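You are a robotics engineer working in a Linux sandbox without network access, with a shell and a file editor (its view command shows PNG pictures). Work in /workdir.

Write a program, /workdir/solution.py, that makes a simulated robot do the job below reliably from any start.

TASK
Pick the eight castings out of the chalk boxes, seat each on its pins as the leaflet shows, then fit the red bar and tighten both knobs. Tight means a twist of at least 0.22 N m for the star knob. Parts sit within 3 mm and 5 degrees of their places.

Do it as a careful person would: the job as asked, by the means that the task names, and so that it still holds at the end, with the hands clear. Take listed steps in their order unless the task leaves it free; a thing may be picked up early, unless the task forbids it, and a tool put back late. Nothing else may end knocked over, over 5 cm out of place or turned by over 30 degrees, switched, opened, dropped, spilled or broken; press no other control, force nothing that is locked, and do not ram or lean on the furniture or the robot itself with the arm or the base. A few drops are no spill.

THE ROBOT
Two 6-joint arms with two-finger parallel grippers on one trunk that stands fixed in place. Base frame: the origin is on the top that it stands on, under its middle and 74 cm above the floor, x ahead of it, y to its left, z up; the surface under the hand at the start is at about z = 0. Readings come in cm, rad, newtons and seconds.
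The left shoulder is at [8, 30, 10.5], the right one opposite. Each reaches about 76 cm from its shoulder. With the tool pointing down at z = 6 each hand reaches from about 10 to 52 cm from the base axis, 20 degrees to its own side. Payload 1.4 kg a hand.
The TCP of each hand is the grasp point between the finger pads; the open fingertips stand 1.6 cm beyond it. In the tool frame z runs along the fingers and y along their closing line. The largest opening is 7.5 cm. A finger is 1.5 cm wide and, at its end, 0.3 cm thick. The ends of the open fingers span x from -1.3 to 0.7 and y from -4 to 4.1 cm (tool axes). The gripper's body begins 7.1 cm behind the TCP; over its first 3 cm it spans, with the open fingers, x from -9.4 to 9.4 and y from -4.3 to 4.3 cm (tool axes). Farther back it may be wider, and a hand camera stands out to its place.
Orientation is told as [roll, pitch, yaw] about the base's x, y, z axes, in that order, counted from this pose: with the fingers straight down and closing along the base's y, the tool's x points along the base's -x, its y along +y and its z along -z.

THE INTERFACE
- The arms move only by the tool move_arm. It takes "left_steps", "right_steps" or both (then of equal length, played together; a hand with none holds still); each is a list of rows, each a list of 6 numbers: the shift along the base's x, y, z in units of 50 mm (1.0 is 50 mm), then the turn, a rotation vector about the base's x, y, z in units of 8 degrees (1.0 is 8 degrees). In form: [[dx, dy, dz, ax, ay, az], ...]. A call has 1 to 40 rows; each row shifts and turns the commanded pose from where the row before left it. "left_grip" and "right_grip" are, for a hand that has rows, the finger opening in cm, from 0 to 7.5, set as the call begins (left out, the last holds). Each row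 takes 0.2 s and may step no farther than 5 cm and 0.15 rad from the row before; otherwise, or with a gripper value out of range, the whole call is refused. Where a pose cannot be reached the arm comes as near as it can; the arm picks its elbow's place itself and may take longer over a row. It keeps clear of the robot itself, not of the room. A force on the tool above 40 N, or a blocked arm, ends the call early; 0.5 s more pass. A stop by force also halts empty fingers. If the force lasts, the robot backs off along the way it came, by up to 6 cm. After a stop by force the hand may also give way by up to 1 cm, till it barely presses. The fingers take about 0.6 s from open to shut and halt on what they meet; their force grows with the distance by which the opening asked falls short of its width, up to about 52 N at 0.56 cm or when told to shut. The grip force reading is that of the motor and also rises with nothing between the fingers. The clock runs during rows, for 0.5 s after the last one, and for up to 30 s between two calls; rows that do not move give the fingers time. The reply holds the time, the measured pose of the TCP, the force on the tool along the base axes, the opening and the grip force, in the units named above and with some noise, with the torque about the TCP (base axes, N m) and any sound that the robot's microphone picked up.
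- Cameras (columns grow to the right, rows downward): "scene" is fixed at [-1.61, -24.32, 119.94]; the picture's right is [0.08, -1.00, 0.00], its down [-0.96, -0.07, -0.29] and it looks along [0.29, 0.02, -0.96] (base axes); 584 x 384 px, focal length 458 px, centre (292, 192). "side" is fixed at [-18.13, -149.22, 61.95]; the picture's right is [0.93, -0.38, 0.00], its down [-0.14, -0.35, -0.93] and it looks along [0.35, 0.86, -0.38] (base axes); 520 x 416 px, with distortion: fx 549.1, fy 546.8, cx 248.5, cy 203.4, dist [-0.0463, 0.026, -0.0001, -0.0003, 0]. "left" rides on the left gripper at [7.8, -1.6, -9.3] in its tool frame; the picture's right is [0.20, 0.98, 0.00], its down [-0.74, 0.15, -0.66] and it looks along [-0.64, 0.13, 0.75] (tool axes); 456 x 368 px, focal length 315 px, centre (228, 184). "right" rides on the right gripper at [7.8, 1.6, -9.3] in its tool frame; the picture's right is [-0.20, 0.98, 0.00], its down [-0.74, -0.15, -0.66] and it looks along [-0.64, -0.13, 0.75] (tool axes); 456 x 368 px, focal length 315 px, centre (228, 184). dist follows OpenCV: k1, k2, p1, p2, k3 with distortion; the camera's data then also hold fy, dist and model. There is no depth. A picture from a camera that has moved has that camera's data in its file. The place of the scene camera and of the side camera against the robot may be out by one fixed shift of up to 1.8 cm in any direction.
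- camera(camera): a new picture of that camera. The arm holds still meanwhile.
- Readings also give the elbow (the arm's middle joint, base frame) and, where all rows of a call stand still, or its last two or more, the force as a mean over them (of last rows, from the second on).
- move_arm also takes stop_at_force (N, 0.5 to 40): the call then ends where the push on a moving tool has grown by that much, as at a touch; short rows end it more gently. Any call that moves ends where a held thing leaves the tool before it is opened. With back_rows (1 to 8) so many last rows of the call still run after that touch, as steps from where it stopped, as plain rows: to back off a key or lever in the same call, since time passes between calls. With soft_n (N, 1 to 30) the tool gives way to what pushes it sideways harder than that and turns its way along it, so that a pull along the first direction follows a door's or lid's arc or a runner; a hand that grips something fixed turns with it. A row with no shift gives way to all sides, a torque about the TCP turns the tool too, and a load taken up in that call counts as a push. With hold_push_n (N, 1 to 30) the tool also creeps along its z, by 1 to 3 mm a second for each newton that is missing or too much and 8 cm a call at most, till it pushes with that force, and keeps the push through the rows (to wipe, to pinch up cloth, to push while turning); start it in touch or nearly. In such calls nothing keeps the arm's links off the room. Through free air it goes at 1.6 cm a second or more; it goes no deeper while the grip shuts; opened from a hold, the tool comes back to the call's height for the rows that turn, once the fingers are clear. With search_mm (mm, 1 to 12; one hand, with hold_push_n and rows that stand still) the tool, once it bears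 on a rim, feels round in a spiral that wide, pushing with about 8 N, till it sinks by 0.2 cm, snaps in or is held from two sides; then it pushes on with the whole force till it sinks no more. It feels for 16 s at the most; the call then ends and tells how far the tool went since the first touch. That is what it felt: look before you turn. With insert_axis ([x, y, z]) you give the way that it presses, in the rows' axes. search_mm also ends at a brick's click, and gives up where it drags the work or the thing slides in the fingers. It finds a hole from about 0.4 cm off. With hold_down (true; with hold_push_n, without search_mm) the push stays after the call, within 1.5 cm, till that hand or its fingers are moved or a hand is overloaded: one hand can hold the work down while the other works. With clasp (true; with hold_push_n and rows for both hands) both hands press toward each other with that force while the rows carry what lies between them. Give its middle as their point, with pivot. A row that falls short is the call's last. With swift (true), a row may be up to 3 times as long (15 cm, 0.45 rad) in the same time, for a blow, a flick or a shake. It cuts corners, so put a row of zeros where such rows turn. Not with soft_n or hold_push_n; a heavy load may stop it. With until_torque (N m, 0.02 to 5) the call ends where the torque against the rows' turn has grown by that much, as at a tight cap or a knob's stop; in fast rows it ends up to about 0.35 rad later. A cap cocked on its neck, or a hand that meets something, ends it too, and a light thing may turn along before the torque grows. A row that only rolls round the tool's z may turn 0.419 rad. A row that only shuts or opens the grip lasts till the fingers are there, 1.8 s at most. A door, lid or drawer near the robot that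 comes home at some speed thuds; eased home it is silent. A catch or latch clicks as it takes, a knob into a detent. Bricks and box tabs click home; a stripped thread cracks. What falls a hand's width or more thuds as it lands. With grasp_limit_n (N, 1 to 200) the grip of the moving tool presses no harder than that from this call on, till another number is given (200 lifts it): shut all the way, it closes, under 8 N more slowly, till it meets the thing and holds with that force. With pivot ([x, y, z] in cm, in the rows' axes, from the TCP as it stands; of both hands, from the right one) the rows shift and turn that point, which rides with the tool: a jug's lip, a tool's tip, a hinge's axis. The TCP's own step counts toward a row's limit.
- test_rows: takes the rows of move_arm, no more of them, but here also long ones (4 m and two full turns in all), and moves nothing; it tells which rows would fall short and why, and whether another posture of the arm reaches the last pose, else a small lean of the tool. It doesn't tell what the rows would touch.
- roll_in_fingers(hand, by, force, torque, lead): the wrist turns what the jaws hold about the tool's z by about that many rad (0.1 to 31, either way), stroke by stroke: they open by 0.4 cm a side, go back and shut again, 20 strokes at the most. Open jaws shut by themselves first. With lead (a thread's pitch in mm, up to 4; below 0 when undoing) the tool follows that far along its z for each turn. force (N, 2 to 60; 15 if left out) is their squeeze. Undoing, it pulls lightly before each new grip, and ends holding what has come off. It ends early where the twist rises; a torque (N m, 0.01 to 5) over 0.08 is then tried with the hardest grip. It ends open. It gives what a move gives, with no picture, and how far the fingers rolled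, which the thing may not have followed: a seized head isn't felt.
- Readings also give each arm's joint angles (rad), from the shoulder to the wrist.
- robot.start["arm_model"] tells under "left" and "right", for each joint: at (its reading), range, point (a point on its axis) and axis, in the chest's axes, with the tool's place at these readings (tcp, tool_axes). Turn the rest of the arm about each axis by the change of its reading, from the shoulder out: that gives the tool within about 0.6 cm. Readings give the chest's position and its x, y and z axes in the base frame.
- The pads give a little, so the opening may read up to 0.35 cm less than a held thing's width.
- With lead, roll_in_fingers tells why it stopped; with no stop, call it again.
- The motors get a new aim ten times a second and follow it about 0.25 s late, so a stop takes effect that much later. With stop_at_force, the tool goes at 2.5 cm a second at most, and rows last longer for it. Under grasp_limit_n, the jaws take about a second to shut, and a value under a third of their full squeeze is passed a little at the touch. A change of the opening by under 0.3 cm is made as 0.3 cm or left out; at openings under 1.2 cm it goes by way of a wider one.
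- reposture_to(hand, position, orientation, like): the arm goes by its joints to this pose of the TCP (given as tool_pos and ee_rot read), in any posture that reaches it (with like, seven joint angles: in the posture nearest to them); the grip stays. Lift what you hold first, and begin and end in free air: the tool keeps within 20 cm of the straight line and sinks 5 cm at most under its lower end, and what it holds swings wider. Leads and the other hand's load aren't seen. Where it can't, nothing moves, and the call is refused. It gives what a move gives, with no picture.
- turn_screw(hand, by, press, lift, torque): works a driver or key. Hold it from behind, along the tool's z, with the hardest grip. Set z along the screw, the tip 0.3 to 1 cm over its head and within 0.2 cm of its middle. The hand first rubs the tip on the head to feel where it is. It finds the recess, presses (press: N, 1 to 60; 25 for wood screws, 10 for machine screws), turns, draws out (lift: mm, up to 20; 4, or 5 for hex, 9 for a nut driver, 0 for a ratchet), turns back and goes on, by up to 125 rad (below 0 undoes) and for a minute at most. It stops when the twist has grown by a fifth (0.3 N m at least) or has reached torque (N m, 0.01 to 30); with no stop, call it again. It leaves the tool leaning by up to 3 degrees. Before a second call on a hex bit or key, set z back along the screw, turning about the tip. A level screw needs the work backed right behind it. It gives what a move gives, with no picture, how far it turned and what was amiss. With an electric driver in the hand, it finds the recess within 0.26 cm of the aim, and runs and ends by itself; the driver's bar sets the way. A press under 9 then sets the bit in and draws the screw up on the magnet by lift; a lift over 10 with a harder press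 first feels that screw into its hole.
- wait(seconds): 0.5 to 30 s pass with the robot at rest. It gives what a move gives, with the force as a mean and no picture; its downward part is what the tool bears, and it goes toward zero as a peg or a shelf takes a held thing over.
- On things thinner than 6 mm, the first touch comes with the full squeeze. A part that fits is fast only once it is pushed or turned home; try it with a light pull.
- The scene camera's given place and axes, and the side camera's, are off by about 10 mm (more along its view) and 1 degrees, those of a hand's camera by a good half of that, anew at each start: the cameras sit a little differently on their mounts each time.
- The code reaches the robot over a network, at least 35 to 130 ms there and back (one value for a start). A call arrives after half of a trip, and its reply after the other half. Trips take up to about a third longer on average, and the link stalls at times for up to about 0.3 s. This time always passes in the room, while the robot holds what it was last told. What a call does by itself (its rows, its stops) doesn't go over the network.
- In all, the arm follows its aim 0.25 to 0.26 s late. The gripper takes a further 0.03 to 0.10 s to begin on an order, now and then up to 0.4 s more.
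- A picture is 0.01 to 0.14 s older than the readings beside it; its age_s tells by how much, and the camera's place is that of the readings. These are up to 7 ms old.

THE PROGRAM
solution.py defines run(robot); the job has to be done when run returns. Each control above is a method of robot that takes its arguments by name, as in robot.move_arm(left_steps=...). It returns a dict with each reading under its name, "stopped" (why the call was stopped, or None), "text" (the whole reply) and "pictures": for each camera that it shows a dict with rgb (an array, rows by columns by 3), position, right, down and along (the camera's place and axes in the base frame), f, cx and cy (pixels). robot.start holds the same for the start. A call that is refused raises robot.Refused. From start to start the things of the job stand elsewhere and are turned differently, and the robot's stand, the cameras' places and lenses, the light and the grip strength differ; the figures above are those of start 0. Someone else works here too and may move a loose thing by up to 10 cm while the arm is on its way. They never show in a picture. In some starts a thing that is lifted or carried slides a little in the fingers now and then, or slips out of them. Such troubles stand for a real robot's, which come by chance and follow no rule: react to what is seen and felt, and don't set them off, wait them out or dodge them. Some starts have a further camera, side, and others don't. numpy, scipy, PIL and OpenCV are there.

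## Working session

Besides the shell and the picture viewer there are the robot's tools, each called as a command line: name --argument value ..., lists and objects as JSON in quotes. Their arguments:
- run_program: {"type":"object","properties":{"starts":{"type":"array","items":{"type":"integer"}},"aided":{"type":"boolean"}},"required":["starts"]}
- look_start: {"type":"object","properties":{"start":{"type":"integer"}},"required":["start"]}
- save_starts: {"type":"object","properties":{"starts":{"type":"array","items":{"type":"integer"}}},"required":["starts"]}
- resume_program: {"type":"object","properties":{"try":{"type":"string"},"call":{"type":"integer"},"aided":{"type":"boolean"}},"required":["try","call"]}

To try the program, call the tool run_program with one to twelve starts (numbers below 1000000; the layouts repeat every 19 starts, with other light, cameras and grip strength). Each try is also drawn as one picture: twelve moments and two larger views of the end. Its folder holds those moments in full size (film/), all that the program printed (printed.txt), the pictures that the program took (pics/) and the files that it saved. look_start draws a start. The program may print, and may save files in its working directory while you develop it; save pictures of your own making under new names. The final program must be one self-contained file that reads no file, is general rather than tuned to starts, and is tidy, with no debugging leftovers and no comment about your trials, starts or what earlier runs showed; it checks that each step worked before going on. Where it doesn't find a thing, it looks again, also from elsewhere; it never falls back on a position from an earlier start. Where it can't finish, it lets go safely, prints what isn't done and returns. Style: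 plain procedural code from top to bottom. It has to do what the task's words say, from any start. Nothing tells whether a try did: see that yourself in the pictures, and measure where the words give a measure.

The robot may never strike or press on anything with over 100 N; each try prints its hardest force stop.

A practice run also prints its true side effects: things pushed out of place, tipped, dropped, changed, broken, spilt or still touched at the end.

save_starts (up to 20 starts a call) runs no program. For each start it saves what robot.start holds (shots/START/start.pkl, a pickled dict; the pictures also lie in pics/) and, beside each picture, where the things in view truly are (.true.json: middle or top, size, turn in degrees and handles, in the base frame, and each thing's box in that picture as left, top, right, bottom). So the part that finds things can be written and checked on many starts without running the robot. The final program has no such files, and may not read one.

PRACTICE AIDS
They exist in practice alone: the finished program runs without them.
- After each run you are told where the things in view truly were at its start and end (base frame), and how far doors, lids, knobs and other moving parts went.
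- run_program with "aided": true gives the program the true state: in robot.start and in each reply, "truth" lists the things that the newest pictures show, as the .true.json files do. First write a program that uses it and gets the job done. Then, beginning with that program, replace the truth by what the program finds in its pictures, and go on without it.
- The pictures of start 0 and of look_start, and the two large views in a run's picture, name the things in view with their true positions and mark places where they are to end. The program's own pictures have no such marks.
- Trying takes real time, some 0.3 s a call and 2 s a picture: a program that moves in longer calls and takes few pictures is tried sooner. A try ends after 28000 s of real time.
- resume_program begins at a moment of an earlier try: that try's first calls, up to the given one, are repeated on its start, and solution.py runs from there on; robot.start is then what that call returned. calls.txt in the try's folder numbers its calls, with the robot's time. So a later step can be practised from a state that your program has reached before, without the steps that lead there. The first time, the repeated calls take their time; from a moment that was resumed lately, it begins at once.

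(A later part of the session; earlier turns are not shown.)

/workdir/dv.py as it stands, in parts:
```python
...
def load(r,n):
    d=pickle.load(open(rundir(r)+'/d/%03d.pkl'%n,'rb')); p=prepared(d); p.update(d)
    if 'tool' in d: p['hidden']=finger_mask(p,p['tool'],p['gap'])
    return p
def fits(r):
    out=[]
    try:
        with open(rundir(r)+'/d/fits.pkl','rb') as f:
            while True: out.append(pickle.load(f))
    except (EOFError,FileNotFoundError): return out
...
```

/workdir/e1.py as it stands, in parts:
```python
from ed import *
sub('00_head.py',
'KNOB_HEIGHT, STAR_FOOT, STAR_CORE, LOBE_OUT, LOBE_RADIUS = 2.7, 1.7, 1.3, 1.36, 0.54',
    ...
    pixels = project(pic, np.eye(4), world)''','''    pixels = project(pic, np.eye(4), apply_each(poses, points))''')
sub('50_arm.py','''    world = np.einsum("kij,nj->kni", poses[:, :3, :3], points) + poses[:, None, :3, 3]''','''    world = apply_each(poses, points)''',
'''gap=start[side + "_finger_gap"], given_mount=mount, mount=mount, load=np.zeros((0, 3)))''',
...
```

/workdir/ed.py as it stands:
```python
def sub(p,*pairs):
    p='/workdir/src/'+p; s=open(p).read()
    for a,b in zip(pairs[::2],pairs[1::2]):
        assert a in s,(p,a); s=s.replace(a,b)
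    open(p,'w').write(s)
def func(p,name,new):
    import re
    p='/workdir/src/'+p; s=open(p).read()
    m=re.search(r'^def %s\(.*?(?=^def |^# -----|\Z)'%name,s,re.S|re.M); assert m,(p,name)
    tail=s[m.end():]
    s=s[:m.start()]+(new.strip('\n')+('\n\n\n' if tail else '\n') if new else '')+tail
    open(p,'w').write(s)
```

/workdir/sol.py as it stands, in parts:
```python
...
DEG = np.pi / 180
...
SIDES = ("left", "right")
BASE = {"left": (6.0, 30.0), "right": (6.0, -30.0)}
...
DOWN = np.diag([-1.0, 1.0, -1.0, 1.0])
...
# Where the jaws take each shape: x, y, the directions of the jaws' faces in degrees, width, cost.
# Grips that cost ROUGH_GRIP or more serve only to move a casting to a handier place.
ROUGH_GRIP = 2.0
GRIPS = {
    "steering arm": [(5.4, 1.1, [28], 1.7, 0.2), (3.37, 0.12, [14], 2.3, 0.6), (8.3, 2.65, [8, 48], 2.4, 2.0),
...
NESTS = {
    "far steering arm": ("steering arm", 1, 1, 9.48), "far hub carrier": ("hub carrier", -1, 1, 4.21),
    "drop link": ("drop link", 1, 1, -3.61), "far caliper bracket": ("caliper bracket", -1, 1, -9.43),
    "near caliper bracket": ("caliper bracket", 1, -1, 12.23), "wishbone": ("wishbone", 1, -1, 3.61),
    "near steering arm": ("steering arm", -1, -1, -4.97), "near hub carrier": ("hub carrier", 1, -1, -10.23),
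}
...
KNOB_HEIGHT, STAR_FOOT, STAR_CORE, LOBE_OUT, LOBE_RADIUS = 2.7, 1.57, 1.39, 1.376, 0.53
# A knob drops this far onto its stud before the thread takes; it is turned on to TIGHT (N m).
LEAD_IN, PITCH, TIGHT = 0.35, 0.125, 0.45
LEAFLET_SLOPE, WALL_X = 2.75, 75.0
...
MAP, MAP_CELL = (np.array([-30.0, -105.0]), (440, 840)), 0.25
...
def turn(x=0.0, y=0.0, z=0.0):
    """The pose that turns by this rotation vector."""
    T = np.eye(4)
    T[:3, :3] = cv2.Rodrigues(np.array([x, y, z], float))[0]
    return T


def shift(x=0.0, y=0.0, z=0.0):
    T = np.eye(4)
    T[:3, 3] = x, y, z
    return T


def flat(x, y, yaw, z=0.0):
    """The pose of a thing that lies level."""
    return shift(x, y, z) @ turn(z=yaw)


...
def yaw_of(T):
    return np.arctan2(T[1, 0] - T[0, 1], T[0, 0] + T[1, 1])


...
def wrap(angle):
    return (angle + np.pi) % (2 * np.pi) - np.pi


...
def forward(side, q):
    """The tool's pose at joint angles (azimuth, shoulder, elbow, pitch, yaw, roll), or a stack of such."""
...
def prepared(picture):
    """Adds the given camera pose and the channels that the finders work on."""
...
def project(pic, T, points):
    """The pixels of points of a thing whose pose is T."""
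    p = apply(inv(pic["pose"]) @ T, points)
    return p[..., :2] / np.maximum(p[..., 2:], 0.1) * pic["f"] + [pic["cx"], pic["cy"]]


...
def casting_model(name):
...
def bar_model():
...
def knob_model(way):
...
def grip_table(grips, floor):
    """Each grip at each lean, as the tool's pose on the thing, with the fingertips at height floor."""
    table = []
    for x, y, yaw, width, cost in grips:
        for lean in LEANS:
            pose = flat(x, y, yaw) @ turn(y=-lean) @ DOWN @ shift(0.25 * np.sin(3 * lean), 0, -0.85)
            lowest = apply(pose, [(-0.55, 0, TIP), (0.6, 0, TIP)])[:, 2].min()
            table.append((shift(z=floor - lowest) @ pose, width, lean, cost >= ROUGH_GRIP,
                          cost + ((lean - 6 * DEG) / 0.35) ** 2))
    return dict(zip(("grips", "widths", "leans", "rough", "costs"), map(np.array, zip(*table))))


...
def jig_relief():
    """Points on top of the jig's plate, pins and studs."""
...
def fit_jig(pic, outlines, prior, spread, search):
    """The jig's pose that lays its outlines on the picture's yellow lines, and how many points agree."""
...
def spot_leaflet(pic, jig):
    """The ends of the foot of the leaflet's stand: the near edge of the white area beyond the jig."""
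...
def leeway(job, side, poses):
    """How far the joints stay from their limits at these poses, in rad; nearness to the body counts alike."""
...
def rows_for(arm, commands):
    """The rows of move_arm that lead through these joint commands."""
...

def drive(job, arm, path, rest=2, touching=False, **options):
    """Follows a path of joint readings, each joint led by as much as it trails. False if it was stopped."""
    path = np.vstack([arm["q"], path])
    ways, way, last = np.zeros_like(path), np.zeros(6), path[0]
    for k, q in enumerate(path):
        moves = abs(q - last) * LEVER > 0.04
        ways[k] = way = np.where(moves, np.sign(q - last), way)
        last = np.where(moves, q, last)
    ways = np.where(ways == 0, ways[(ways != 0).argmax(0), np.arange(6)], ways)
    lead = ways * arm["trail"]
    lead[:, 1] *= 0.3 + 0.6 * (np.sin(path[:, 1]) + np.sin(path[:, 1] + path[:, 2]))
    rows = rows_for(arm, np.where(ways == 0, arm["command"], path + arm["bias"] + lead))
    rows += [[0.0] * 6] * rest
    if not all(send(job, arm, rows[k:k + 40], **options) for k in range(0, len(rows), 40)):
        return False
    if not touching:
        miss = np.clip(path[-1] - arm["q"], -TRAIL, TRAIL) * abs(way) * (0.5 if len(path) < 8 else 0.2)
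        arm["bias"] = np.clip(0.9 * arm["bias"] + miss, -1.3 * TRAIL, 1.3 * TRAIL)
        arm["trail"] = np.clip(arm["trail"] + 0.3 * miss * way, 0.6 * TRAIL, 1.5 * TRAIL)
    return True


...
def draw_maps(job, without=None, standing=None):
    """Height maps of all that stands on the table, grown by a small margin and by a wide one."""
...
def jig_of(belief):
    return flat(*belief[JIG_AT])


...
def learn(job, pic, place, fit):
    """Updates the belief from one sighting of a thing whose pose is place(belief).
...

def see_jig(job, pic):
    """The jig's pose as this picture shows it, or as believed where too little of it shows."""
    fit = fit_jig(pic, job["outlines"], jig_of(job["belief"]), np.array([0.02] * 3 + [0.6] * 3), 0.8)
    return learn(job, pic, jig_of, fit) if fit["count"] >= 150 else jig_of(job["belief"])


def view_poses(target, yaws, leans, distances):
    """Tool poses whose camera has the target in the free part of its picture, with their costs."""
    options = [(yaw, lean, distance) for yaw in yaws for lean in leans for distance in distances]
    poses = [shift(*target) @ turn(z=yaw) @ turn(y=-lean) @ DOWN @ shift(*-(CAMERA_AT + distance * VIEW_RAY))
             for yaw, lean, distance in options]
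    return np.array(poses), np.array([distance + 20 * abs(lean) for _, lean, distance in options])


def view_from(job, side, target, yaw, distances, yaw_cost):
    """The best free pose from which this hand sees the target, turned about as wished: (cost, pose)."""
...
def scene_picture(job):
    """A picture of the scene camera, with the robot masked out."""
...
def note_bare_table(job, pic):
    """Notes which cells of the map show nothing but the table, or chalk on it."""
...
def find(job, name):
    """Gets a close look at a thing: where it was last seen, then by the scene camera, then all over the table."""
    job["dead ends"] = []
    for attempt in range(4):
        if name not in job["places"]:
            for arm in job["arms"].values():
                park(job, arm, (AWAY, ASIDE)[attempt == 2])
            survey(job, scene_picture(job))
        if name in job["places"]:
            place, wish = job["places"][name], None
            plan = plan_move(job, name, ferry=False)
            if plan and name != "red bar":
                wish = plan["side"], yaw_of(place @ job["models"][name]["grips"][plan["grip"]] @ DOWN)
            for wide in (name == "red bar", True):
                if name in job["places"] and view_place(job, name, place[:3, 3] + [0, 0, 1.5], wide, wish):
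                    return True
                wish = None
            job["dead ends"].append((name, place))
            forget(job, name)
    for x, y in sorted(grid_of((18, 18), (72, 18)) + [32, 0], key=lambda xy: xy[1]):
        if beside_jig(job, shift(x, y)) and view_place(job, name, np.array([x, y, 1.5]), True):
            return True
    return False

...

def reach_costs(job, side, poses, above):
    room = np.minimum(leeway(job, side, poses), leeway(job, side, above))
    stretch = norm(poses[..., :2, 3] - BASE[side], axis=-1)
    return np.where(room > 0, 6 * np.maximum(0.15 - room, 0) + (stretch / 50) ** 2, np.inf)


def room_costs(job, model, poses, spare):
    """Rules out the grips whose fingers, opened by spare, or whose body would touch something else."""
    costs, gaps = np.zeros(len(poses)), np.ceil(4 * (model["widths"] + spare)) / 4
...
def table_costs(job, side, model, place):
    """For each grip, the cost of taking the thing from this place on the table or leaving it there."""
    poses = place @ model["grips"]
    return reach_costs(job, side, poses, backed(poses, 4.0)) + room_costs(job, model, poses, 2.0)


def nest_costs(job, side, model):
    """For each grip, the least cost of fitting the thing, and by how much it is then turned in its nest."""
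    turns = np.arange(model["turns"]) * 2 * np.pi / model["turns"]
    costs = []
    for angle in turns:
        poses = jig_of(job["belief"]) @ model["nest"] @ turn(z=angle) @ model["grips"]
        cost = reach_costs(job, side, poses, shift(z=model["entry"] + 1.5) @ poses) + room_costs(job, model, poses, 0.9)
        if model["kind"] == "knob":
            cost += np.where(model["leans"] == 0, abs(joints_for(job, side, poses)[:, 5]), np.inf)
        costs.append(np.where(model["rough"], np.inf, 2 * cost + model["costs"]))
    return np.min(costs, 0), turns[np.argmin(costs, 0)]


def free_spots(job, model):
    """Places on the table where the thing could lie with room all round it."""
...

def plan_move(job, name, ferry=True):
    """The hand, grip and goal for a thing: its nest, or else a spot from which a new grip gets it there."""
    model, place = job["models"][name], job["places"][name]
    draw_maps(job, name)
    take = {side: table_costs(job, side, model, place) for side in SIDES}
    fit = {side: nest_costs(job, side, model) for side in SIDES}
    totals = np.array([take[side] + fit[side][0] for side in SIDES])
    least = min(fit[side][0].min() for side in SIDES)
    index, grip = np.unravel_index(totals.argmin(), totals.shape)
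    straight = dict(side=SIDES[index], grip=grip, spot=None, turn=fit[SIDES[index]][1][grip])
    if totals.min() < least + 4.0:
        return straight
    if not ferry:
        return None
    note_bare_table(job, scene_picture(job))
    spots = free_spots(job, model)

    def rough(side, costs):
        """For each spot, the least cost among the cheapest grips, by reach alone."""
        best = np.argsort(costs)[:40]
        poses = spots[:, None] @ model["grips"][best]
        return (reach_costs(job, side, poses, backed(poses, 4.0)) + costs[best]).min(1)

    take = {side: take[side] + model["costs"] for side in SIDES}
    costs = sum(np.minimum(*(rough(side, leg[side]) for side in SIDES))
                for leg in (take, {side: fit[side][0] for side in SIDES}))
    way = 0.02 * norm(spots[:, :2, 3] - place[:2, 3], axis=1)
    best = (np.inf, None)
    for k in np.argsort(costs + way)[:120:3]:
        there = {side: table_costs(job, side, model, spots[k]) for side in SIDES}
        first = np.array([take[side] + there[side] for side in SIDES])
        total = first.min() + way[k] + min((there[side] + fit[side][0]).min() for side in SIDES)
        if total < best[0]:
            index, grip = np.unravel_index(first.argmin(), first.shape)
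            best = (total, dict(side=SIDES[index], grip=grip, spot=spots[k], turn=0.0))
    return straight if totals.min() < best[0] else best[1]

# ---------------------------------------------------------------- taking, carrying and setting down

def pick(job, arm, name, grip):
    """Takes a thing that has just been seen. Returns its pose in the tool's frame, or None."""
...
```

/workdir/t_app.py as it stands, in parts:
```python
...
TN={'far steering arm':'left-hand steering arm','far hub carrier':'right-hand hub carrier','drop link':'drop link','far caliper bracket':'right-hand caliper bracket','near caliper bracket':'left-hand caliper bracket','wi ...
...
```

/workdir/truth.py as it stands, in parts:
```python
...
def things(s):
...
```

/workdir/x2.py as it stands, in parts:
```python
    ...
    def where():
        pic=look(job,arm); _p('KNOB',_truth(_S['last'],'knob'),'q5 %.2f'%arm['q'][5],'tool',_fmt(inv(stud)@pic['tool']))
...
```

```bash
cd /workdir && grep -v "look\|fingers\|TEXT\|reposture" runs/010_start10/printed.txt | cut -c1-175 | sed "s/('star knob', \[32.0, -9.2, 6.7\], -77.0, 0), //; s/stopped in row/row/; s/(right hand): the torque grew by the amount asked; the commanded pose is now the measured one//" | head -120
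```

```text
 179  302.9 drive r 13 err [0.13 0.24 0.4 ] dq [ 0.2  -0.6  -0.17  0.13  0.69  0.84] F [0.9, -0.6, 3.2] Mz 0.08 gap 3.39
 181  310.2 drive r 25 err [-0.32 -0.08 -0.24] dq [-0.32  0.01  0.56 -0.08  0.03 -0.19] F [3.9, -0.6, 1.3] Mz -0.01 gap 5.77
 182  310.2 KNOB [('star knob', [32.0, -40.8, 6.7], 136.0, 0)] q5 1.56 tool <-0.40 0.04 3.08 yaw 77.1 tilt 0.6>
 184  314.2 STOPPED row 8 
 184  314.2 drive r 25 err [-0.02 -0.11 -0.21] dq [ 16.15   2.85  -2.72   0.39  -0.76 129.85] F [0.5, 2.6, 1.8] Mz -0.11 gap 3.39
 184  314.2 STROKE 0 False total 0.34730035673660625 z 0.7499999999999999 [-0.63, -0.61, -0.11]
 185  315.5 drive r 1 err [-0.06 -0.19 -0.23] dq [ 0.11  0.13  0.48 -0.03 -0.3   3.68] F [0.4, -1.2, -4.1] Mz 0.03 gap 3.39
 186  320.7 drive r 20 err [ 0.08  0.21 -0.23] dq [ 0.32  0.69 -0.14 -0.62  0.62  4.28] F [1.3, -0.8, -0.6] Mz 0.09 gap 3.39
 186  320.7 STROKE 0 True total 0.740100689842278 z 0.7499999999999999 [-0.28, -0.61, 0.09]
 188  328.0 drive r 25 err [-0.35  0.04 -0.14] dq [-0.14 -0.98  1.33 -0.11 -0.01  3.28] F [3.7, -1.5, 1.2] Mz -0.08 gap 5.81
 189  328.0 KNOB [('star knob', [32.0, -40.8, 6.6], -40.0, 0)] q5 1.68 tool <-0.38 0.16 3.12 yaw 84.3 tilt 0.3>
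 191  332.8 STOPPED row 9 
 191  332.8 drive r 25 err [ 0.06  0.02 -0.1 ] dq [ 16.23   2.29  -2.44   0.06  -0.36 130.03] F [-1.4, 2.4, 0.9] Mz -0.03 gap 3.39
 191  332.8 STROKE 1 False total 0.8466156939582228 z 0.6871408778398587 [-0.62, -0.89, -0.03]
 192  334.1 drive r 1 err [-0.09 -0.09 -0.12] dq [ 0.04 -0.31  0.66 -0.01  0.14  3.92] F [-2.2, 0.6, 1.3] Mz 0.08 gap 3.39
 193  339.3 drive r 20 err [ 0.13  0.06 -0.14] dq [ 0.33  0.75 -0.5  -0.51  0.26  4.43] F [0.0, 0.1, -0.5] Mz 0.09 gap 3.39
 193  339.3 STROKE 1 True total 1.2396505213097586 z 0.6871408778398587 [-0.31, -0.46, 0.09]
 195  346.6 drive r 25 err [-0.23  0.04 -0.21] dq [-0.19 -0.33  0.78  0.16  0.18  3.07] F [3.2, -0.7, 1.2] Mz -0.07 gap 5.81
 196  346.6 KNOB [('star knob', [32.0, -40.8, 6.6], 139.0, 0)] q5 1.68 tool <-0.30 0.14 2.99 yaw 84.2 tilt 0.6>
 198  352.0 STOPPED row 12 
 198  352.0 drive r 25 err [ 0.08 -0.01 -0.19] dq [ 15.01   4.43  -4.72   0.44  -0.51 116.91] F [-1.1, 1.5, 0.1] Mz -0.07 gap 3.43
 198  352.0 STROKE 2 False total 1.38642957398209 z 0.6230443419100022 [-0.67, -0.69, -0.07]
 199  353.3 drive r 1 err [-0.06 -0.09 -0.22] dq [ 0.09  0.02  0.54 -0.17  0.13  3.31] F [-3.0, 1.1, 0.3] Mz 0.09 gap 3.43
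 200  358.1 drive r 18 err [ 0.06  0.06 -0.21] dq [ 0.24  0.68 -0.24 -0.54  0.22  3.83] F [0.3, -0.5, 0.0] Mz 0.09 gap 3.39
 200  358.1 STROKE 2 True total 1.7415527131506765 z 0.6230443419100022 [-0.19, -0.65, 0.09]
 202  365.4 drive r 25 err [-0.12 -0.01  0.02] dq [-0.12 -0.13  0.09  0.56  0.01  2.3 ] F [2.8, -1.2, 1.3] Mz -0.04 gap 5.81
 203  365.4 KNOB [('star knob', [32.0, -40.8, 6.5], -43.0, 0)] q5 1.65 tool <-0.16 0.09 3.12 yaw 82.8 tilt 0.6>
 205  368.3 STOPPED row 5 
 205  368.3 drive r 25 err [ 0.05 -0.07  0.03] dq [ 17.46  -2.94   3.12  -0.04  -0.48 163.58] F [-1.6, 0.9, 0.1] Mz -0.1 gap 3.43
 205  368.3 STROKE 3 False total 1.7499776263699647 z 0.5588915349135809 [-0.04, -0.91, -0.1]
 206  369.6 drive r 1 err [ 0.1  -0.02 -0.02] dq [ 0.05 -0.11  0.18  0.1  -0.03  2.94] F [-0.9, -1.2, -0.4] Mz 0.05 gap 3.39
 207  373.0 STOPPED row 12 
 207  373.0 drive r 24 err [0.03 0.06 0.03] dq [ 13.17   6.31  -7.45   1.67  -0.58 100.75] F [-0.1, 2.4, 0.3] Mz -0.07 gap 3.39
 207  373.0 STROKE 3 False total 1.936417141142223 z 0.5588915349135809 [-0.65, -0.54, -0.07]
 208  374.4 drive r 1 err [ 0.05 -0.02 -0.03] dq [ 0.37 -0.02  0.11 -0.01 -0.02  2.63] F [2.7, -1.0, 0.5] Mz 0.1 gap 3.39
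 209  379.3 drive r 15 err [ 0.14  0.04 -0.03] dq [ 0.34  0.55 -0.56 -0.27  0.11  3.39] F [1.2, -0.2, 0.9] Mz 0.06 gap 3.39
 209  379.3 STROKE 3 True total 2.242522913042324 z 0.5588915349135809 [-0.21, -0.38, 0.06]
 211  386.7 drive r 25 err [ 0.1  -0.12 -0.04] dq [-0.31  0.3  -0.26  0.32  0.15  2.21] F [3.2, -1.2, 0.1] Mz -0.03 gap 5.81
 212  386.7 KNOB [('star knob', [32.0, -40.8, 6.5], 138.0, 0)] q5 1.65 tool <0.06 -0.03 3.02 yaw 82.3 tilt 0.4>
 214  390.4 STOPPED row 9 
 214  390.4 drive r 25 err [ 0.04 -0.11 -0.08] dq [ 16.57   1.33  -1.34   0.04  -0.46 137.25] F [-1.5, 2.3, 1.2] Mz -0.07 gap 3.43
 214  390.4 STROKE 4 False total 2.3256101442713186 z 0.49497650189727427 [-0.42, -0.91, -0.07]
 215  391.8 drive r 1 err [-0.09 -0.16 -0.09] dq [-0.05 -0.32  0.6   0.17  0.04  4.64] F [-3.1, -0.2, 0.3] Mz 0.02 gap 3.39
 216  397.1 drive r 21 err [ 0.08  0.18 -0.09] dq [ 0.41  1.01 -0.85  0.03  0.44  5.  ] F [0.0, -0.2, -0.4] Mz 0.08 gap 3.39
 216  397.1 STROKE 4 True total 2.737862094822377 z 0.49497650189727427 [-0.18, -0.5, 0.08]
 218  404.7 drive r 25 err [-0.05  0.01 -0.03] dq [-0.03 -0.54  0.63  0.03 -0.09  3.46] F [3.2, -0.3, 1.6] Mz -0.05 gap 5.81
 219  404.7 KNOB [('star knob', [32.0, -40.8, 6.4], -41.0, 0)] q5 1.70 tool <-0.13 0.10 2.97 yaw 85.4 tilt 0.3>
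 221  409.3 STOPPED row 7 
 221  409.3 drive r 25 err [ 0.04 -0.03  0.  ] dq [ 16.9    0.46  -0.57  -0.15  -0.44 140.36] F [-1.1, 1.4, -1.0] Mz -0.05 gap 3.43
 221  409.3 STROKE 5 False total 2.816049581138618 z 0.4311827438674236 [-0.31, -0.9, -0.05]
 222  410.7 drive r 1 err [-0.09 -0.13 -0.03] dq [-0.12 -0.15  0.27  0.09 -0.09  1.78] F [-5.0, 0.0, 0.5] Mz 0.09 gap 3.43
 223  418.4 drive r 21 err [ 0.14  0.03 -0.05] dq [ 0.14  0.62 -0.53 -0.18  0.36  2.74] F [0.8, -1.2, -0.3] Mz 0.05 gap 3.39
 223  418.4 STROKE 5 True total 3.244886863890769 z 0.4311827438674236 [-0.09, -0.46, 0.05]
 225  425.8 drive r 25 err [ 0.1   0.04 -0.12] dq [ 0.22  0.64 -0.35  0.33 -0.19  0.8 ] F [3.0, -0.9, 1.3] Mz -0.04 gap 5.81
 226  425.8 KNOB [('star knob', [32.0, -40.8, 6.3], 136.0, 0)] q5 1.61 tool <0.06 0.11 2.84 yaw 80.5 tilt 0.8>
 228  429.6 STOPPED row 9 
 228  429.6 drive r 25 err [ 0.13 -0.04 -0.11] dq [ 16.38   2.63  -2.76   0.47  -0.54 131.52] F [-0.2, 2.3, 1.7] Mz -0.06 gap 3.43
 228  429.6 STROKE 6 False total 3.3420252539716726 z 0.36680638356007955 [-0.54, -0.83, -0.06]
 229  430.9 drive r 1 err [ 0.04 -0.14 -0.11] dq [ 0.11 -0.04  0.34 -0.02 -0.09  3.68] F [1.6, -1.3, -6.0] Mz 0.08 gap 3.43
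 230  436.9 drive r 20 err [ 0.06  0.04 -0.15] dq [ 0.25  0.63 -0.35 -0.5   0.19  4.28] F [0.0, -1.4, 0.2] Mz 0.04 gap 3.39
 230  436.9 STROKE 6 True total 3.740288169119324 z 0.36680638356007955 [-0.18, -0.66, 0.04]
 232  444.2 drive r 25 err [-0.05 -0.02  0.03] dq [-0.12 -0.36  0.3   0.18  0.03  2.3 ] F [3.2, -0.7, 0.8] Mz -0.04 gap 5.81
 233  444.2 KNOB [('star knob', [32.0, -40.8, 6.3], -42.0, 0)] q5 1.66 tool <-0.12 0.11 2.89 yaw 83.3 tilt 0.3>
 235  447.4 STOPPED row 5 
 235  447.4 drive r 25 err [ 0.05 -0.03  0.04] dq [ 17.51  -2.18   2.28  -0.39  -0.47 156.43] F [-1.0, 0.1, 0.8] Mz -0.08 gap 3.39
 235  447.4 STROKE 7 False total 3.769722349800777 z 0.30330811938628444 [-0.13, -0.83, -0.08]
 236  448.8 drive r 1 err [-0.04 -0.08 -0.03] dq [-0.13 -0.44  0.55  0.02  0.05  3.41] F [-1.8, -0.1, 0.4] Mz 0.06 gap 3.39
 237  454.5 drive r 23 err [ 0.14  0.03 -0.02] dq [ 0.31  0.52 -0.54 -0.26  0.11  3.25] F [2.0, 0.2, 0.3] Mz 0.07 gap 3.39
 237  454.5 STROKE 7 True total 4.24300029810932 z 0.30330811938628444 [-0.2, -0.15, 0.07]
 239  461.9 drive r 25 err [ 0.09 -0.04 -0.15] dq [-0.04  0.08  0.27 -0.24 -0.05  1.82] F [2.8, -1.1, 1.6] Mz -0.05 gap 5.81
 240  461.9 KNOB [('star knob', [32.0, -40.8, 6.2], 137.0, 0)] q5 1.64 tool <0.03 0.03 2.66 yaw 81.9 tilt 0.2>
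 242  465.1 STOPPED row 7 
 242  465.1 drive r 25 err [ 0.07 -0.11 -0.13] dq [ 17.06   0.03   0.24  -0.56  -0.61 144.14] F [-1.3, 1.5, 0.4] Mz -0.07 gap 3.43
 242  465.1 STROKE 8 False total 4.305075947449507 z 0.23923501836605868 [-0.35, -0.6, -0.07]
 243  466.5 drive r 1 err [-0.03 -0.   -0.18] dq [ 0.04 -0.2   0.63 -0.33  0.1   2.1 ] F [-2.7, -1.7, -0.1] Mz 0.04 gap 3.39
 244  472.1 drive r 22 err [ 0.05  0.12 -0.16] dq [ 0.24  0.37 -0.02 -0.48  0.25  2.52] F [2.3, 0.3, 0.3] Mz 0.05 gap 3.39
 244  472.1 STROKE 8 True total 4.745212437176164 z 0.23923501836605868 [-0.26, -0.42, 0.05]
 246  479.4 drive r 25 err [-0.1   0.09 -0.16] dq [ 0.17  0.11  0.27  0.01 -0.05  0.29] F [4.0, -1.0, 1.5] Mz -0.04 gap 5.81
 247  479.4 KNOB [('star knob', [32.0, -40.8, 6.1], -44.0, 0)] q5 1.59 tool <-0.15 0.19 2.58 yaw 79.8 tilt 0.5>
 249  482.1 STOPPED row 5 
 249  482.1 drive r 25 err [ 0.09  0.01 -0.12] dq [ 17.64  -2.04   2.52  -0.35  -0.49 158.59] F [0.4, 1.6, 1.5] Mz -0.07 gap 3.39
 249  482.1 STROKE 9 False total 4.763354844654649 z 0.17550093346958234 [-0.19, -0.72, -0.07]
 250  483.4 drive r 1 err [ 0.09  0.02 -0.18] dq [ 0.14 -0.09  0.51 -0.17 -0.01  3.48] F [0.2, -0.3, 0.5] Mz 0.02 gap 3.39
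 251  490.6 drive r 24 err [ 0.11 -0.03 -0.21] dq [ 0.35  0.72 -0.37 -0.6  -0.16  3.71] F [0.6, 0.0, 0.0] Mz 0.09 gap 3.39
 251  490.6 STROKE 9 True total 5.24157853617664 z 0.17550093346958234 [-0.25, -0.52, 0.09]
 253  497.9 drive r 25 err [ 0.05 -0.02 -0.03] dq [ 0.02 -0.18  0.28 -0.1  -0.11  1.82] F [3.6, -0.3, 1.5] Mz -0.04 gap 5.77
 254  497.9 KNOB [('star knob', [32.0, -40.8, 6.1], 138.0, 0)] q5 1.64 tool <-0.01 0.09 2.70 yaw 82.5 tilt 0.2>
 256  502.4 STOPPED row 10 
 256  502.4 drive r 25 err [ 0.08 -0.01 -0.04] dq [ 15.95   3.15  -3.54   0.4   -0.75 124.79] F [0.4, 1.3, 1.6] Mz -0.09 gap 3.39
 256  502.4 STROKE 10 False total 5.361921629317577 z 0.11204336595646158 [-0.51, -0.7, -0.09]
 257  503.7 drive r 1 err [-0.04 -0.1  -0.1 ] dq [ 0.23 -0.17  0.49 -0.04 -0.2   3.34] F [-1.4, -0.2, -0.8] Mz 0.06 gap 3.39
 258  508.7 drive r 19 err [ 0.06  0.07 -0.06] dq [ 0.32  0.41 -0.33 -0.36  0.1   3.63] F [-0.2, -0.5, 0.2] Mz 0.09 gap 3.39
 258  508.7 STROKE 10 True total 5.741886431564649 z 0.11204336595646158 [-0.2, -0.5, 0.09]
 260  516.0 drive r 25 err [-0.12 -0.02  0.01] dq [-0.16 -0.49  0.47  0.14  0.04  2.34] F [3.3, -0.8, 0.9] Mz -0.01 gap 5.81
 261  516.0 KNOB [('star knob', [32.0, -40.8, 6.0], -42.0, 0)] q5 1.65 tool <-0.19 0.09 2.64 yaw 82.7 tilt 0.2>
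 263  520.4 STOPPED row 8 
 263  520.4 drive r 25 err [ 0.04 -0.05  0.01] dq [ 17.14  -0.64   0.63  -0.19  -0.32 147.63] F [-0.8, 1.6, 1.6] Mz -0.06 gap 3.39
 263  520.4 STROKE 11 False total 5.7951855577132525 z 0.048131560818400296 [-0.31, -0.83, -0.06]
 264  521.7 drive r 1 err [ 0.03 -0.01 -0.02] dq [ 0.01 -0.48  0.54 -0.12  0.21  3.15] F [-2.3, -0.6, 0.1] Mz 0.05 gap 3.39
 265  527.3 drive r 22 err [ 0.1  -0.08  0.02] dq [ 1.06  0.99 -1.36 -0.98 -0.53 12.27] F [1.3, -3.6, 2.6] Mz 1.6 gap 3.51
 265  527.3 STROKE 11 True total 6.215855484385849 z 0.048131560818400296 [-0.23, -0.1, 1.6]
 267  533.2 drive r 17 err [ 0.03  0.14 -0.15] dq [ 0.5  -0.13  0.53 -0.37 -0.14  1.19] F [3.9, -2.4, 0.6] Mz -0.05 gap 5.81
 268  533.2 KNOB [('star knob', [32.0, -40.8, 6.0], 155.0, 0)] q5 0.79 tool <0.00 0.19 2.42 yaw 31.6 tilt 0.2>
 270  536.1 STOPPED row 4 
 270  536.1 drive r 18 err [ 0.   -0.05 -0.16] dq [ 15.4    4.26  -4.49   0.72  -0.92 119.43] F [1.6, 0.1, 0.4] Mz 0.15 gap 3.39
 270  536.1 STROKE 12 False total 6.211675273155764 z 0 [-0.02, 0.09, 0.15]
 271  537.5 drive r 1 err [ 0.01 -0.04 -0.15] dq [ 0.45 -0.01  0.44 -0.02 -0.14  4.04] F [-2.0, -0.1, -4.7] Mz 0.88 gap 3.35
 272  537.5 KNOB [('star knob', [32.0, -40.8, 6.0], 155.0, 0)] q5 0.79 tool <0.04 0.00 2.42 yaw 30.8 tilt 0.5>
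 274  539.9 drive r 1 err [ 0.02  0.1  -0.07] dq [-0.04  0.2  -0.09 -0.13  0.12 -1.67] F [4.1, -0.8, 0.7] Mz -0.03 gap 5.77
 277  541.4 KNOB [('star knob', [32.0, -40.8, 6.0], 155.0, 0)] q5 0.77 tool <0.01 0.14 2.49 yaw 29.7 tilt 0.2>
 279  544.5 drive r 1 err [-0.09 -0.1  -0.08] dq [ 0.05  0.18  0.05  0.27 -0.18  1.63] F [-4.9, 2.6, -0.7] Mz 0.49 gap 3.39
 279  544.5 STEP 3 1.3196391101553224 [-0.18, -0.22, 0.49] [[0.08, -0.04, 0.19], [-4.95, 1.75, 0.33]]
 280  546.0 drive r 1 err [ 0.02 -0.09 -0.1 ] dq [ 0.29 -0.1   0.39 -0.02  0.02  4.11] F [-6.0, 0.8, 1.2] Mz 0.75 gap 3.39
 280  546.0 STEP 6 1.6001745499769133 [0.11, -0.09, 0.75] [[0.13, -0.03, 0.0], [-5.83, 1.79, 0.04]]
 281  547.6 drive r 1 err [-0.06 -0.04 -0.08] dq [0.57 0.06 0.25 0.65 0.08 6.31] F [-4.5, -1.2, 0.6] Mz 1.14 gap 3.39
 281  547.6 STEP 9 2.1281293550313514 [0.27, -0.14, 1.14] [[-0.01, 0.05, 0.25], [-4.9, 0.54, -0.08]]
 282  547.6 KNOB [('star knob', [32.0, -40.8, 6.0], 154.0, 0)] q5 0.76 tool <-0.07 -0.02 2.49 yaw 28.8 tilt 1.0>
 283  547.6 KNOB [('star knob', [32.0, -40.8, 6.0], 154.0, 0)] q5 0.76 tool <-0.06 -0.02 2.49 yaw 28.8 tilt 1.0>
 285  551.2 drive r 7 err [ 0.07 -0.02 -0.2 ] dq [-0.14  0.11  0.29 -0.57  0.13 -0.66] F [-0.2, -0.3, -3.1] Mz -0.03 gap 6.01
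 286  551.2 KNOB [('star knob', [32.0, -40.8, 6.0], 154.0, 0)] q5 0.75 tool <0.10 -0.04 7.24 yaw 28.0 tilt 0.9>
```

```bash
cd /workdir && grep -h "TEXT" runs/010_start10/printed.txt | grep -v "torque grew" | head
cat > e2.py <<'E'
from ed import *
sub('00_head.py','''# A knob drops this far onto its stud before the thread takes; it is turned on to TIGHT (N m).
LEAD_IN, PITCH, TIGHT = 0.35, 0.125, 0.45''','''# A knob drops by LEAD_IN onto its stud before the thread takes. It is turned on to TIGHT (N m).
LEAD_IN, PITCH, TIGHT = 0.33, 0.125, 0.6
# Where a thing doesn't go onto its pins, it is aimed this much aside the next time.
NUDGES = [(0, 0), (0, 0), (0.17, 0), (-0.17, 0), (0, 0.17), (0, -0.17)]''')
sub('30_models.py','''    return dict(zip(("grips", "widths", "leans", "rough", "costs"), map(np.array, zip(*table))))''',
'''    columns = dict(zip(("grips", "widths", "leans", "rough", "costs"), map(np.array, zip(*table))))
    return dict(columns, setbacks={side: np.zeros(len(table)) for side in SIDES})''')
sub('50_arm.py','''def drive(job, arm, path, rest=2, touching=False, **options):''','''def drive(job, arm, path, rest=2, touching=False, first=(), **options):''',
'''    rows = rows_for(arm, np.where(ways == 0, arm["command"], path + arm["bias"] + lead))
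    rows += [[0.0] * 6] * rest
''','''    rows = [*first, *rows_for(arm, np.where(ways == 0, arm["command"], path + arm["bias"] + lead)), *[[0.0] * 6] * rest]
''')
func('60_see.py','see_jig','''
def see_jig(job, pic):
    """The jig's pose as this picture shows it, or as believed where too little of it shows."""
    jig = jig_of(job["belief"])
    fit = fit_jig(pic, job["outlines"], jig, np.array([0.02] * 3 + [0.6] * 3), 0.8)
    if fit["count"] >= 150 and fit["match"] >= 0.45:
        jig = learn(job, pic, jig_of, fit)
    return jig


def hide(pic, T, points):
    """Leaves what a thing with these outermost points covers out of later fits."""
    corners = np.clip(project(pic, T, points), -2000, 2000).astype(np.int32)
    cv2.fillConvexPoly(pic["hidden"], cv2.convexHull(corners), 1.0)
''')
func('70_plan.py','reach_costs','''
def reach_costs(job, side, poses, above):
    """Rules out the poses beyond the arm's limits, and makes those near them dear."""
    room = np.minimum(leeway(job, side, poses), leeway(job, side, above))
    stretch = norm(poses[..., :2, 3] - BASE[side], axis=-1)
    costs = 6 * np.maximum(0.15 - room, 0) + 200 * np.maximum(-room, 0) + (stretch / 50) ** 2
    return np.where(room > -0.035, costs, np.inf)
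''')
sub('70_plan.py','''        costs.append(np.where(model["rough"], np.inf, 2 * cost + model["costs"]))''',
'''        costs.append(2 * cost + model["costs"] + model["setbacks"][side] + 8 * model["rough"])''',
'''cost += np.where(model["leans"] == 0, abs(''','''cost += np.where((model["leans"] == 0) & ~model["rough"], abs(''')
func('70_plan.py','plan_move','''
def plan_move(job, name, ferry=True):
    """The hand, grip and goal for a thing: its nest, or else a spot from which a new grip gets it there."""
    model, place = job["models"][name], job["places"][name]
    draw_maps(job, name)
    take = np.array([table_costs(job, side, model, place) + model["setbacks"][side] for side in SIDES])
    fit, turns = np.swapaxes([nest_costs(job, side, model) for side in SIDES], 0, 1)
    best = np.unravel_index((take + fit).argmin(), take.shape)
    cost, plan = (take + fit)[best], dict(side=SIDES[best[0]], grip=best[1], spot=None, turn=turns[best])
    if ferry and cost > fit.min() + 4.0 and np.isfinite(take).any():
        detour, other = plan_ferry(job, model, place, take + model["costs"], fit)
        cost, plan = (detour, other) if detour + 1.0 < cost else (cost, plan)
    return plan if np.isfinite(cost) else None


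def plan_ferry(job, model, place, take, fit):
    """The best spot on the table to move a thing to, given the costs of taking it and of fitting it."""
    note_bare_table(job, scene_picture(job))
    spots = free_spots(job, model)
    way = 0.02 * norm(spots[:, :2, 3] - place[:2, 3], axis=1)

    def by_reach(side, costs):
        cheapest = np.argsort(costs)[:16]
        poses = spots[:, None] @ model["grips"][cheapest]
        return np.minimum((reach_costs(job, side, poses, poses) + costs[cheapest]).min(1), SECOND_MOVE)

    guess = way + sum(np.minimum(*map(by_reach, SIDES, leg)) for leg in (take, fit))
    best, hits = (np.inf, None), 0
    for k in np.argsort(guess)[:1200:3]:
        there = np.array([table_costs(job, side, model, spots[k]) for side in SIDES])
        onward = min((there + fit).min(), SECOND_MOVE - np.isfinite(there).mean())
        index, grip = np.unravel_index((take + there).argmin(), there.shape)
        total = (take + there)[index, grip] + way[k] + onward
        if total < best[0]:
            best = (total, dict(side=SIDES[index], grip=grip, spot=spots[k], turn=0.0))
        hits += total < SECOND_MOVE - 1
        if hits >= 25:
            break
    return best


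def note_setback(job, name, plan):
    """Makes a grip that didn't work, and those like it, dearer from now on."""
    model = job["models"][name]
    apart = norm(model["grips"] - model["grips"][plan["grip"]], axis=(1, 2))
    model["setbacks"][plan["side"]] += 1.5 * np.exp(-(apart / 0.4) ** 2)
''')
sub('00_head.py','''ROUGH_GRIP = 2.0
''','''ROUGH_GRIP, SECOND_MOVE = 2.0, 40.0
''','serve only to move a casting to a handier place.','serve mainly to move a casting to a handier place.')
E
python e2.py
cat > t_plan.py <<'E'
import sol
from sol import *
import pickle,time,truth,sys
from t_app import TN
from vis import save,grid
np.set_printoptions(precision=2,suppress=True,linewidth=170)
sol.note_bare_table=lambda *a:None; sol.scene_picture=lambda job:None
M={n:casting_model(n) for n in NESTS}; M['red bar']=bar_model(); M['left knob']=knob_model(1); M['right knob']=knob_model(-1)
JY={0:(32,-25),1:(31,-26),2:(31,-25),3:(32,9),4:(32,-5),5:(27,20),6:(27,-9),7:(32,5),8:(31,-15),9:(32,25),10:(32.3,-25),11:(27,14),12:(32,25),13:(32,19),14:(32,-25),15:(32,-5),16:(27,21),17:(27,29),18:(32,-16)}
RELIEF=jig_relief()
def setup(s):
    T=truth.things(s); job=dict(models=M,belief=np.zeros(29),places={},leaflet=None); job['jig seen']=True; job['jig relief']=RELIEF
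    p=prepared(pickle.load(open(f'shots/{s}/start.pkl','rb'))['pictures']['scene'])
    job['belief'][:4]=*JY[s],0,1.2
    job['leaflet']=np.array([[JY[s][0]+24,JY[s][1]-21],[JY[s][0]+24,JY[s][1]+21]],float)
    l=spot_leaflet(p,jig_of(job['belief']))
    if l is not None and norm(l[0]-l[1])>36: job['leaflet']=l
    job['bare']=np.zeros(MAP[1],bool); job['bare'][140:380,200:640]=True
    for n in NESTS:
        x=[t for t in T if t['name']==TN[n]]
        if not x: continue
        b=M[n]['bosses']; mid=((b[:,:2]+b[:,2:3]).max(0)+(b[:,:2]-b[:,2:3]).min(0))/2
        job['places'][n]=flat(*x[0]['centre'][:2],(x[0]['yaw']+90)*DEG)@shift(*-mid)
    x=[t for t in T if 'bar' in t['name']][0]; job['places']['red bar']=flat(*x['centre'][:2],x['yaw']*DEG)
    for n,x in zip(('right knob','left knob'),sorted([t for t in T if 'knob' in t['name']],key=lambda t:t['centre'][1])): job['places'][n]=flat(*x['centre'][:2],x['yaw']*DEG)
    return job
for s in ([int(a) for a in sys.argv[1:]] or range(19)) if __name__=='__main__' else []:
    job=setup(s); out=[]; t=time.time()
    for n in M:
        if n not in job['places']: out.append('?'); continue
        o=''
        for k in range(4):
            p=plan_move(job,n)
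            if p is None: o+='FAIL(%s %s)'%(n,job['places'][n][:2,3]); break
            g=p['grip']; o+=p['side'][0].upper()+'%d/%.1f'%(M[n]['leans'][g]/DEG,abs(M[n]['costs'][g]-(abs(M[n]['leans'][g]-6*DEG)/.35)**2))
            room=[leeway(job,p['side'],(U@M[n]['grips'][g])[None])[0] for U in (job['places'][n],p['spot'] if p['spot'] is not None else jig_of(job['belief'])@M[n]['nest']@turn(z=p['turn']))]
            if min(room)<0.01: o+='!%.3f,%.3f'%tuple(room)
            if p['spot'] is None: break
            job['places'][n]=p['spot']; o+='>'
        out.append(o); job['places'][n]=jig_of(job['belief'])@M[n]['nest']
    print(s,round(time.time()-t),' '.join(out),flush=True)
E
./build.sh; (python t_plan.py 0 1 2 3 4 5 6 7 8 9 > p1.txt &  python t_plan.py 10 11 12 13 14 15 16 17 18 > p2.txt; wait); cat p1.txt p2.txt
```

```text
0 6 R16/0.6 R0/1.0!-0.002,0.064 L8/0.0>R8/0.0 R8/0.0 R0/0.0 R8/0.0 R24/0.6!0.003,0.457 R38/1.0 R8/0.0 L8/0.0>R0/0.0 R44/2.0>R0/0.0
1 7 R8/0.2 R0/0.0 L8/0.0>R8/0.0 R8/0.0 R16/0.0 R16/3.0>R0/0.0 L16/0.2>R-8/0.2 R-8/0.4 R8/0.0 L8/0.0>R0/0.0 R32/0.0>R0/0.0
2 6 R0/0.2 L16/0.0>R8/0.0 L8/0.0>R8/0.0 R8/0.0 R8/0.0 R8/0.0>R0/0.0 R0/0.6 R8/0.0 R8/0.0 L44/2.0>R0/0.0 R24/0.0>R0/0.0
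3 5 R24/2.0>L-8/0.2 L0/0.0 L8/0.0>L8/0.0 R8/0.0 L8/0.0>L8/0.0 R-8/0.0 L8/0.2>L8/0.2 R8/0.0 L8/0.0 L0/0.0 R8/0.0>R0/0.0
4 2 R16/0.2 R16/0.0!0.005,0.418 L8/0.0>R16/0.0 R8/0.0>R8/0.0 L0/0.0 R8/0.0 L8/0.2 R0/1.0!0.001,0.527 R24/0.0 L0/0.0 R0/0.0
5 4 L0/0.2 L8/0.0 L8/0.0 L8/0.0 L8/0.0>L-8/0.0 R32/0.0>L-16/0.0 L-16/0.6!0.006,0.319 R8/0.0 L8/0.0 L-24/0.0>L0/0.0 R0/0.0
6 4 R8/0.2>R8/0.2 L0/1.0 L8/2.0>R16/0.0 R8/0.0 L8/0.0 R-8/0.0 L-8/0.6>R16/0.2 R-16/1.0!0.004,0.313 R16/0.0 L0/0.0 R0/0.0
7 4 R8/0.2>L8/0.2 L8/0.0 L8/0.0 R8/3.0>R8/0.0 L8/0.0 R-8/0.0>R8/0.0 L8/0.2 R16/0.0 L24/0.0 L0/0.0 R0/0.0
8 4 R8/0.2 L24/0.0 L8/0.0>R8/0.0 R8/0.0>R8/0.0 L24/0.0 R38/0.0!0.010,0.608>R0/0.0 L8/0.2>R8/0.2 R0/0.0 R-8/0.0 L0/0.0 R0/0.0
9 5 L24/0.6 L8/0.0 L24/0.0 L8/0.0 L8/0.0>L8/0.0 L16/0.0>L0/0.0 L0/0.6 R-8/0.4>L8/0.0 L8/0.0 L44/2.0>L0/0.0 L0/0.0
10 6 R24/0.2>R8/0.2 R0/0.0 L8/0.0>R8/0.0 R0/0.0!0.010,0.462 R8/0.0 R8/0.0>R8/0.0 L8/0.2>R0/0.2 R8/0.0 R8/0.0 R24/0.0>R0/0.0 R0/0.0
11 6 R8/0.2>L8/0.2 L8/0.0 L8/0.0>L8/0.0 L16/3.0!0.001,0.155>R8/0.0 L8/0.0>L-8/0.0 R8/0.0>L8/0.0 L8/0.2 R8/0.0 L8/0.0 L0/0.0 R24/0.0>R0/0.0
12 4 R8/0.2>L8/0.2 L0/0.0 L8/0.0 L8/0.0 L8/0.0>L8/0.0 L-16/0.0 L0/0.2 R24/0.0!0.008,0.208 L8/0.0 L32/0.0>L0/0.0 L0/0.0
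13 3 R8/0.2>L8/0.2 L0/0.4 L8/0.0>L8/0.0 R24/0.0 L16/0.0 R8/0.0>L0/0.0 L0/0.6 R8/0.0 L8/0.0 L0/0.0 R0/0.0
14 4 R16/0.2>R8/0.2 R8/2.5>R8/0.0 L8/0.0>R8/0.0 R16/3.5!0.009,0.164>R8/0.0 L24/0.0 R-8/0.0!0.003,0.311 R-8/0.2 R8/0.0 R8/0.0 R0/0.0 R0/0.0
15 5 R16/0.2 L8/0.0 L24/0.0 R-8/0.0>R8/0.0 L8/0.0 R8/0.0 L8/0.2>L8/0.2 R-8/0.0>R8/0.0 R16/0.0 L0/0.0 R44/2.0>R0/0.0
16 4 R8/0.2>L8/0.2 L0/0.0 L-8/0.0!-0.004,0.342 R-24/0.0>L0/0.0 L8/0.0>L-16/0.0 R0/0.0!0.004,0.185>L-16/0.0 L8/0.6 L16/0.0 L8/0.0 L0/0.0 R0/0.0
17 3 L32/0.6 L0/1.0 L8/0.0 L8/0.0 L16/3.5>L0/0.0 L-16/0.0 L-16/0.2!-0.003,0.100 L8/0.0 L8/0.0 L0/0.0 R32/0.0>L0/0.0
18 5 R8/0.2 R0/0.4 L8/0.0>R8/0.0 R8/0.0 L-8/0.0 R8/0.0 L8/0.2>R8/0.2 R8/0.4!0.002,0.112 R16/0.0 L0/0.0 R24/0.0>R0/0.0
```

```bash
cd /workdir && cat > t_mv.py <<'E'
from sol import *
import pickle,glob,sys
np.set_printoptions(precision=2,suppress=True,linewidth=200)
R=[]
for f in [g for a in sys.argv[1:] for g in glob.glob('runs/%s_start*/d/moves.pkl'%a)]:
    for s,q0,path,q,cmd,touch in pickle.load(open(f,'rb')) or []:
        if touch: continue
        A,B,C=forward(s,q0),forward(s,path[-1]),forward(s,q); d=(B-A)[:3,3]; e=(C-B)[:3,3]
        if norm(e)>1.5: continue
        R.append((norm(d),d[2],norm(e[:2]),abs(e[2]),abs(wrap(yaw_of(C@DOWN)-yaw_of(B@DOWN)))/DEG,norm(d[:2]),abs(wrap(yaw_of(A@DOWN)-yaw_of(B@DOWN)))/DEG))
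R=np.array(R)
for lo,hi in((0,.15),(.15,.25),(.25,.5),(.5,1),(1,2),(2,3.5),(3.5,6),(6,99)):
    for nm,k in(('down',R[:,1]<-.5*R[:,0]),('other',R[:,1]>=-.5*R[:,0])):
        k=k&(R[:,0]>=lo)&(R[:,0]<hi)
        if k.sum()>3: print(lo,hi,nm,k.sum(),'xy',np.percentile(R[k,2],[50,90]),'z',np.percentile(R[k,3],[50,90]),'yaw',np.percentile(R[k,4],[50,90]))
E
python t_mv.py 007 008
```

```text
0 0.15 down 15 xy [0.12 0.2 ] z [0.07 0.19] yaw [0.14 0.31]
0 0.15 other 42 xy [0.1  0.18] z [0.04 0.12] yaw [0.2  0.42]
0.15 0.25 down 18 xy [0.12 0.21] z [0.09 0.17] yaw [0.12 0.35]
0.15 0.25 other 55 xy [0.12 0.19] z [0.06 0.14] yaw [0.16 0.36]
0.25 0.5 down 13 xy [0.13 0.26] z [0.14 0.31] yaw [0.19 0.28]
0.25 0.5 other 66 xy [0.17 0.37] z [0.09 0.23] yaw [0.18 0.35]
0.5 1 down 9 xy [0.19 0.27] z [0.24 0.37] yaw [0.1  0.28]
0.5 1 other 19 xy [0.26 0.63] z [0.09 0.32] yaw [0.28 0.49]
1 2 down 27 xy [0.13 0.27] z [0.06 0.4 ] yaw [0.15 0.37]
1 2 other 5 xy [0.21 0.4 ] z [0.06 0.14] yaw [0.03 0.31]
2 3.5 down 59 xy [0.17 0.29] z [0.08 0.31] yaw [0.14 0.37]
2 3.5 other 11 xy [0.16 0.25] z [0.07 0.12] yaw [0.06 0.45]
3.5 6 down 16 xy [0.14 0.28] z [0.15 0.59] yaw [0.11 0.38]
3.5 6 other 50 xy [0.14 0.32] z [0.16 0.87] yaw [0.11 0.52]
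6 99 down 6 xy [0.13 0.21] z [0.1 0.2] yaw [0.21 0.34]
6 99 other 255 xy [0.2  0.51] z [0.12 0.38] yaw [0.2  0.86]
```

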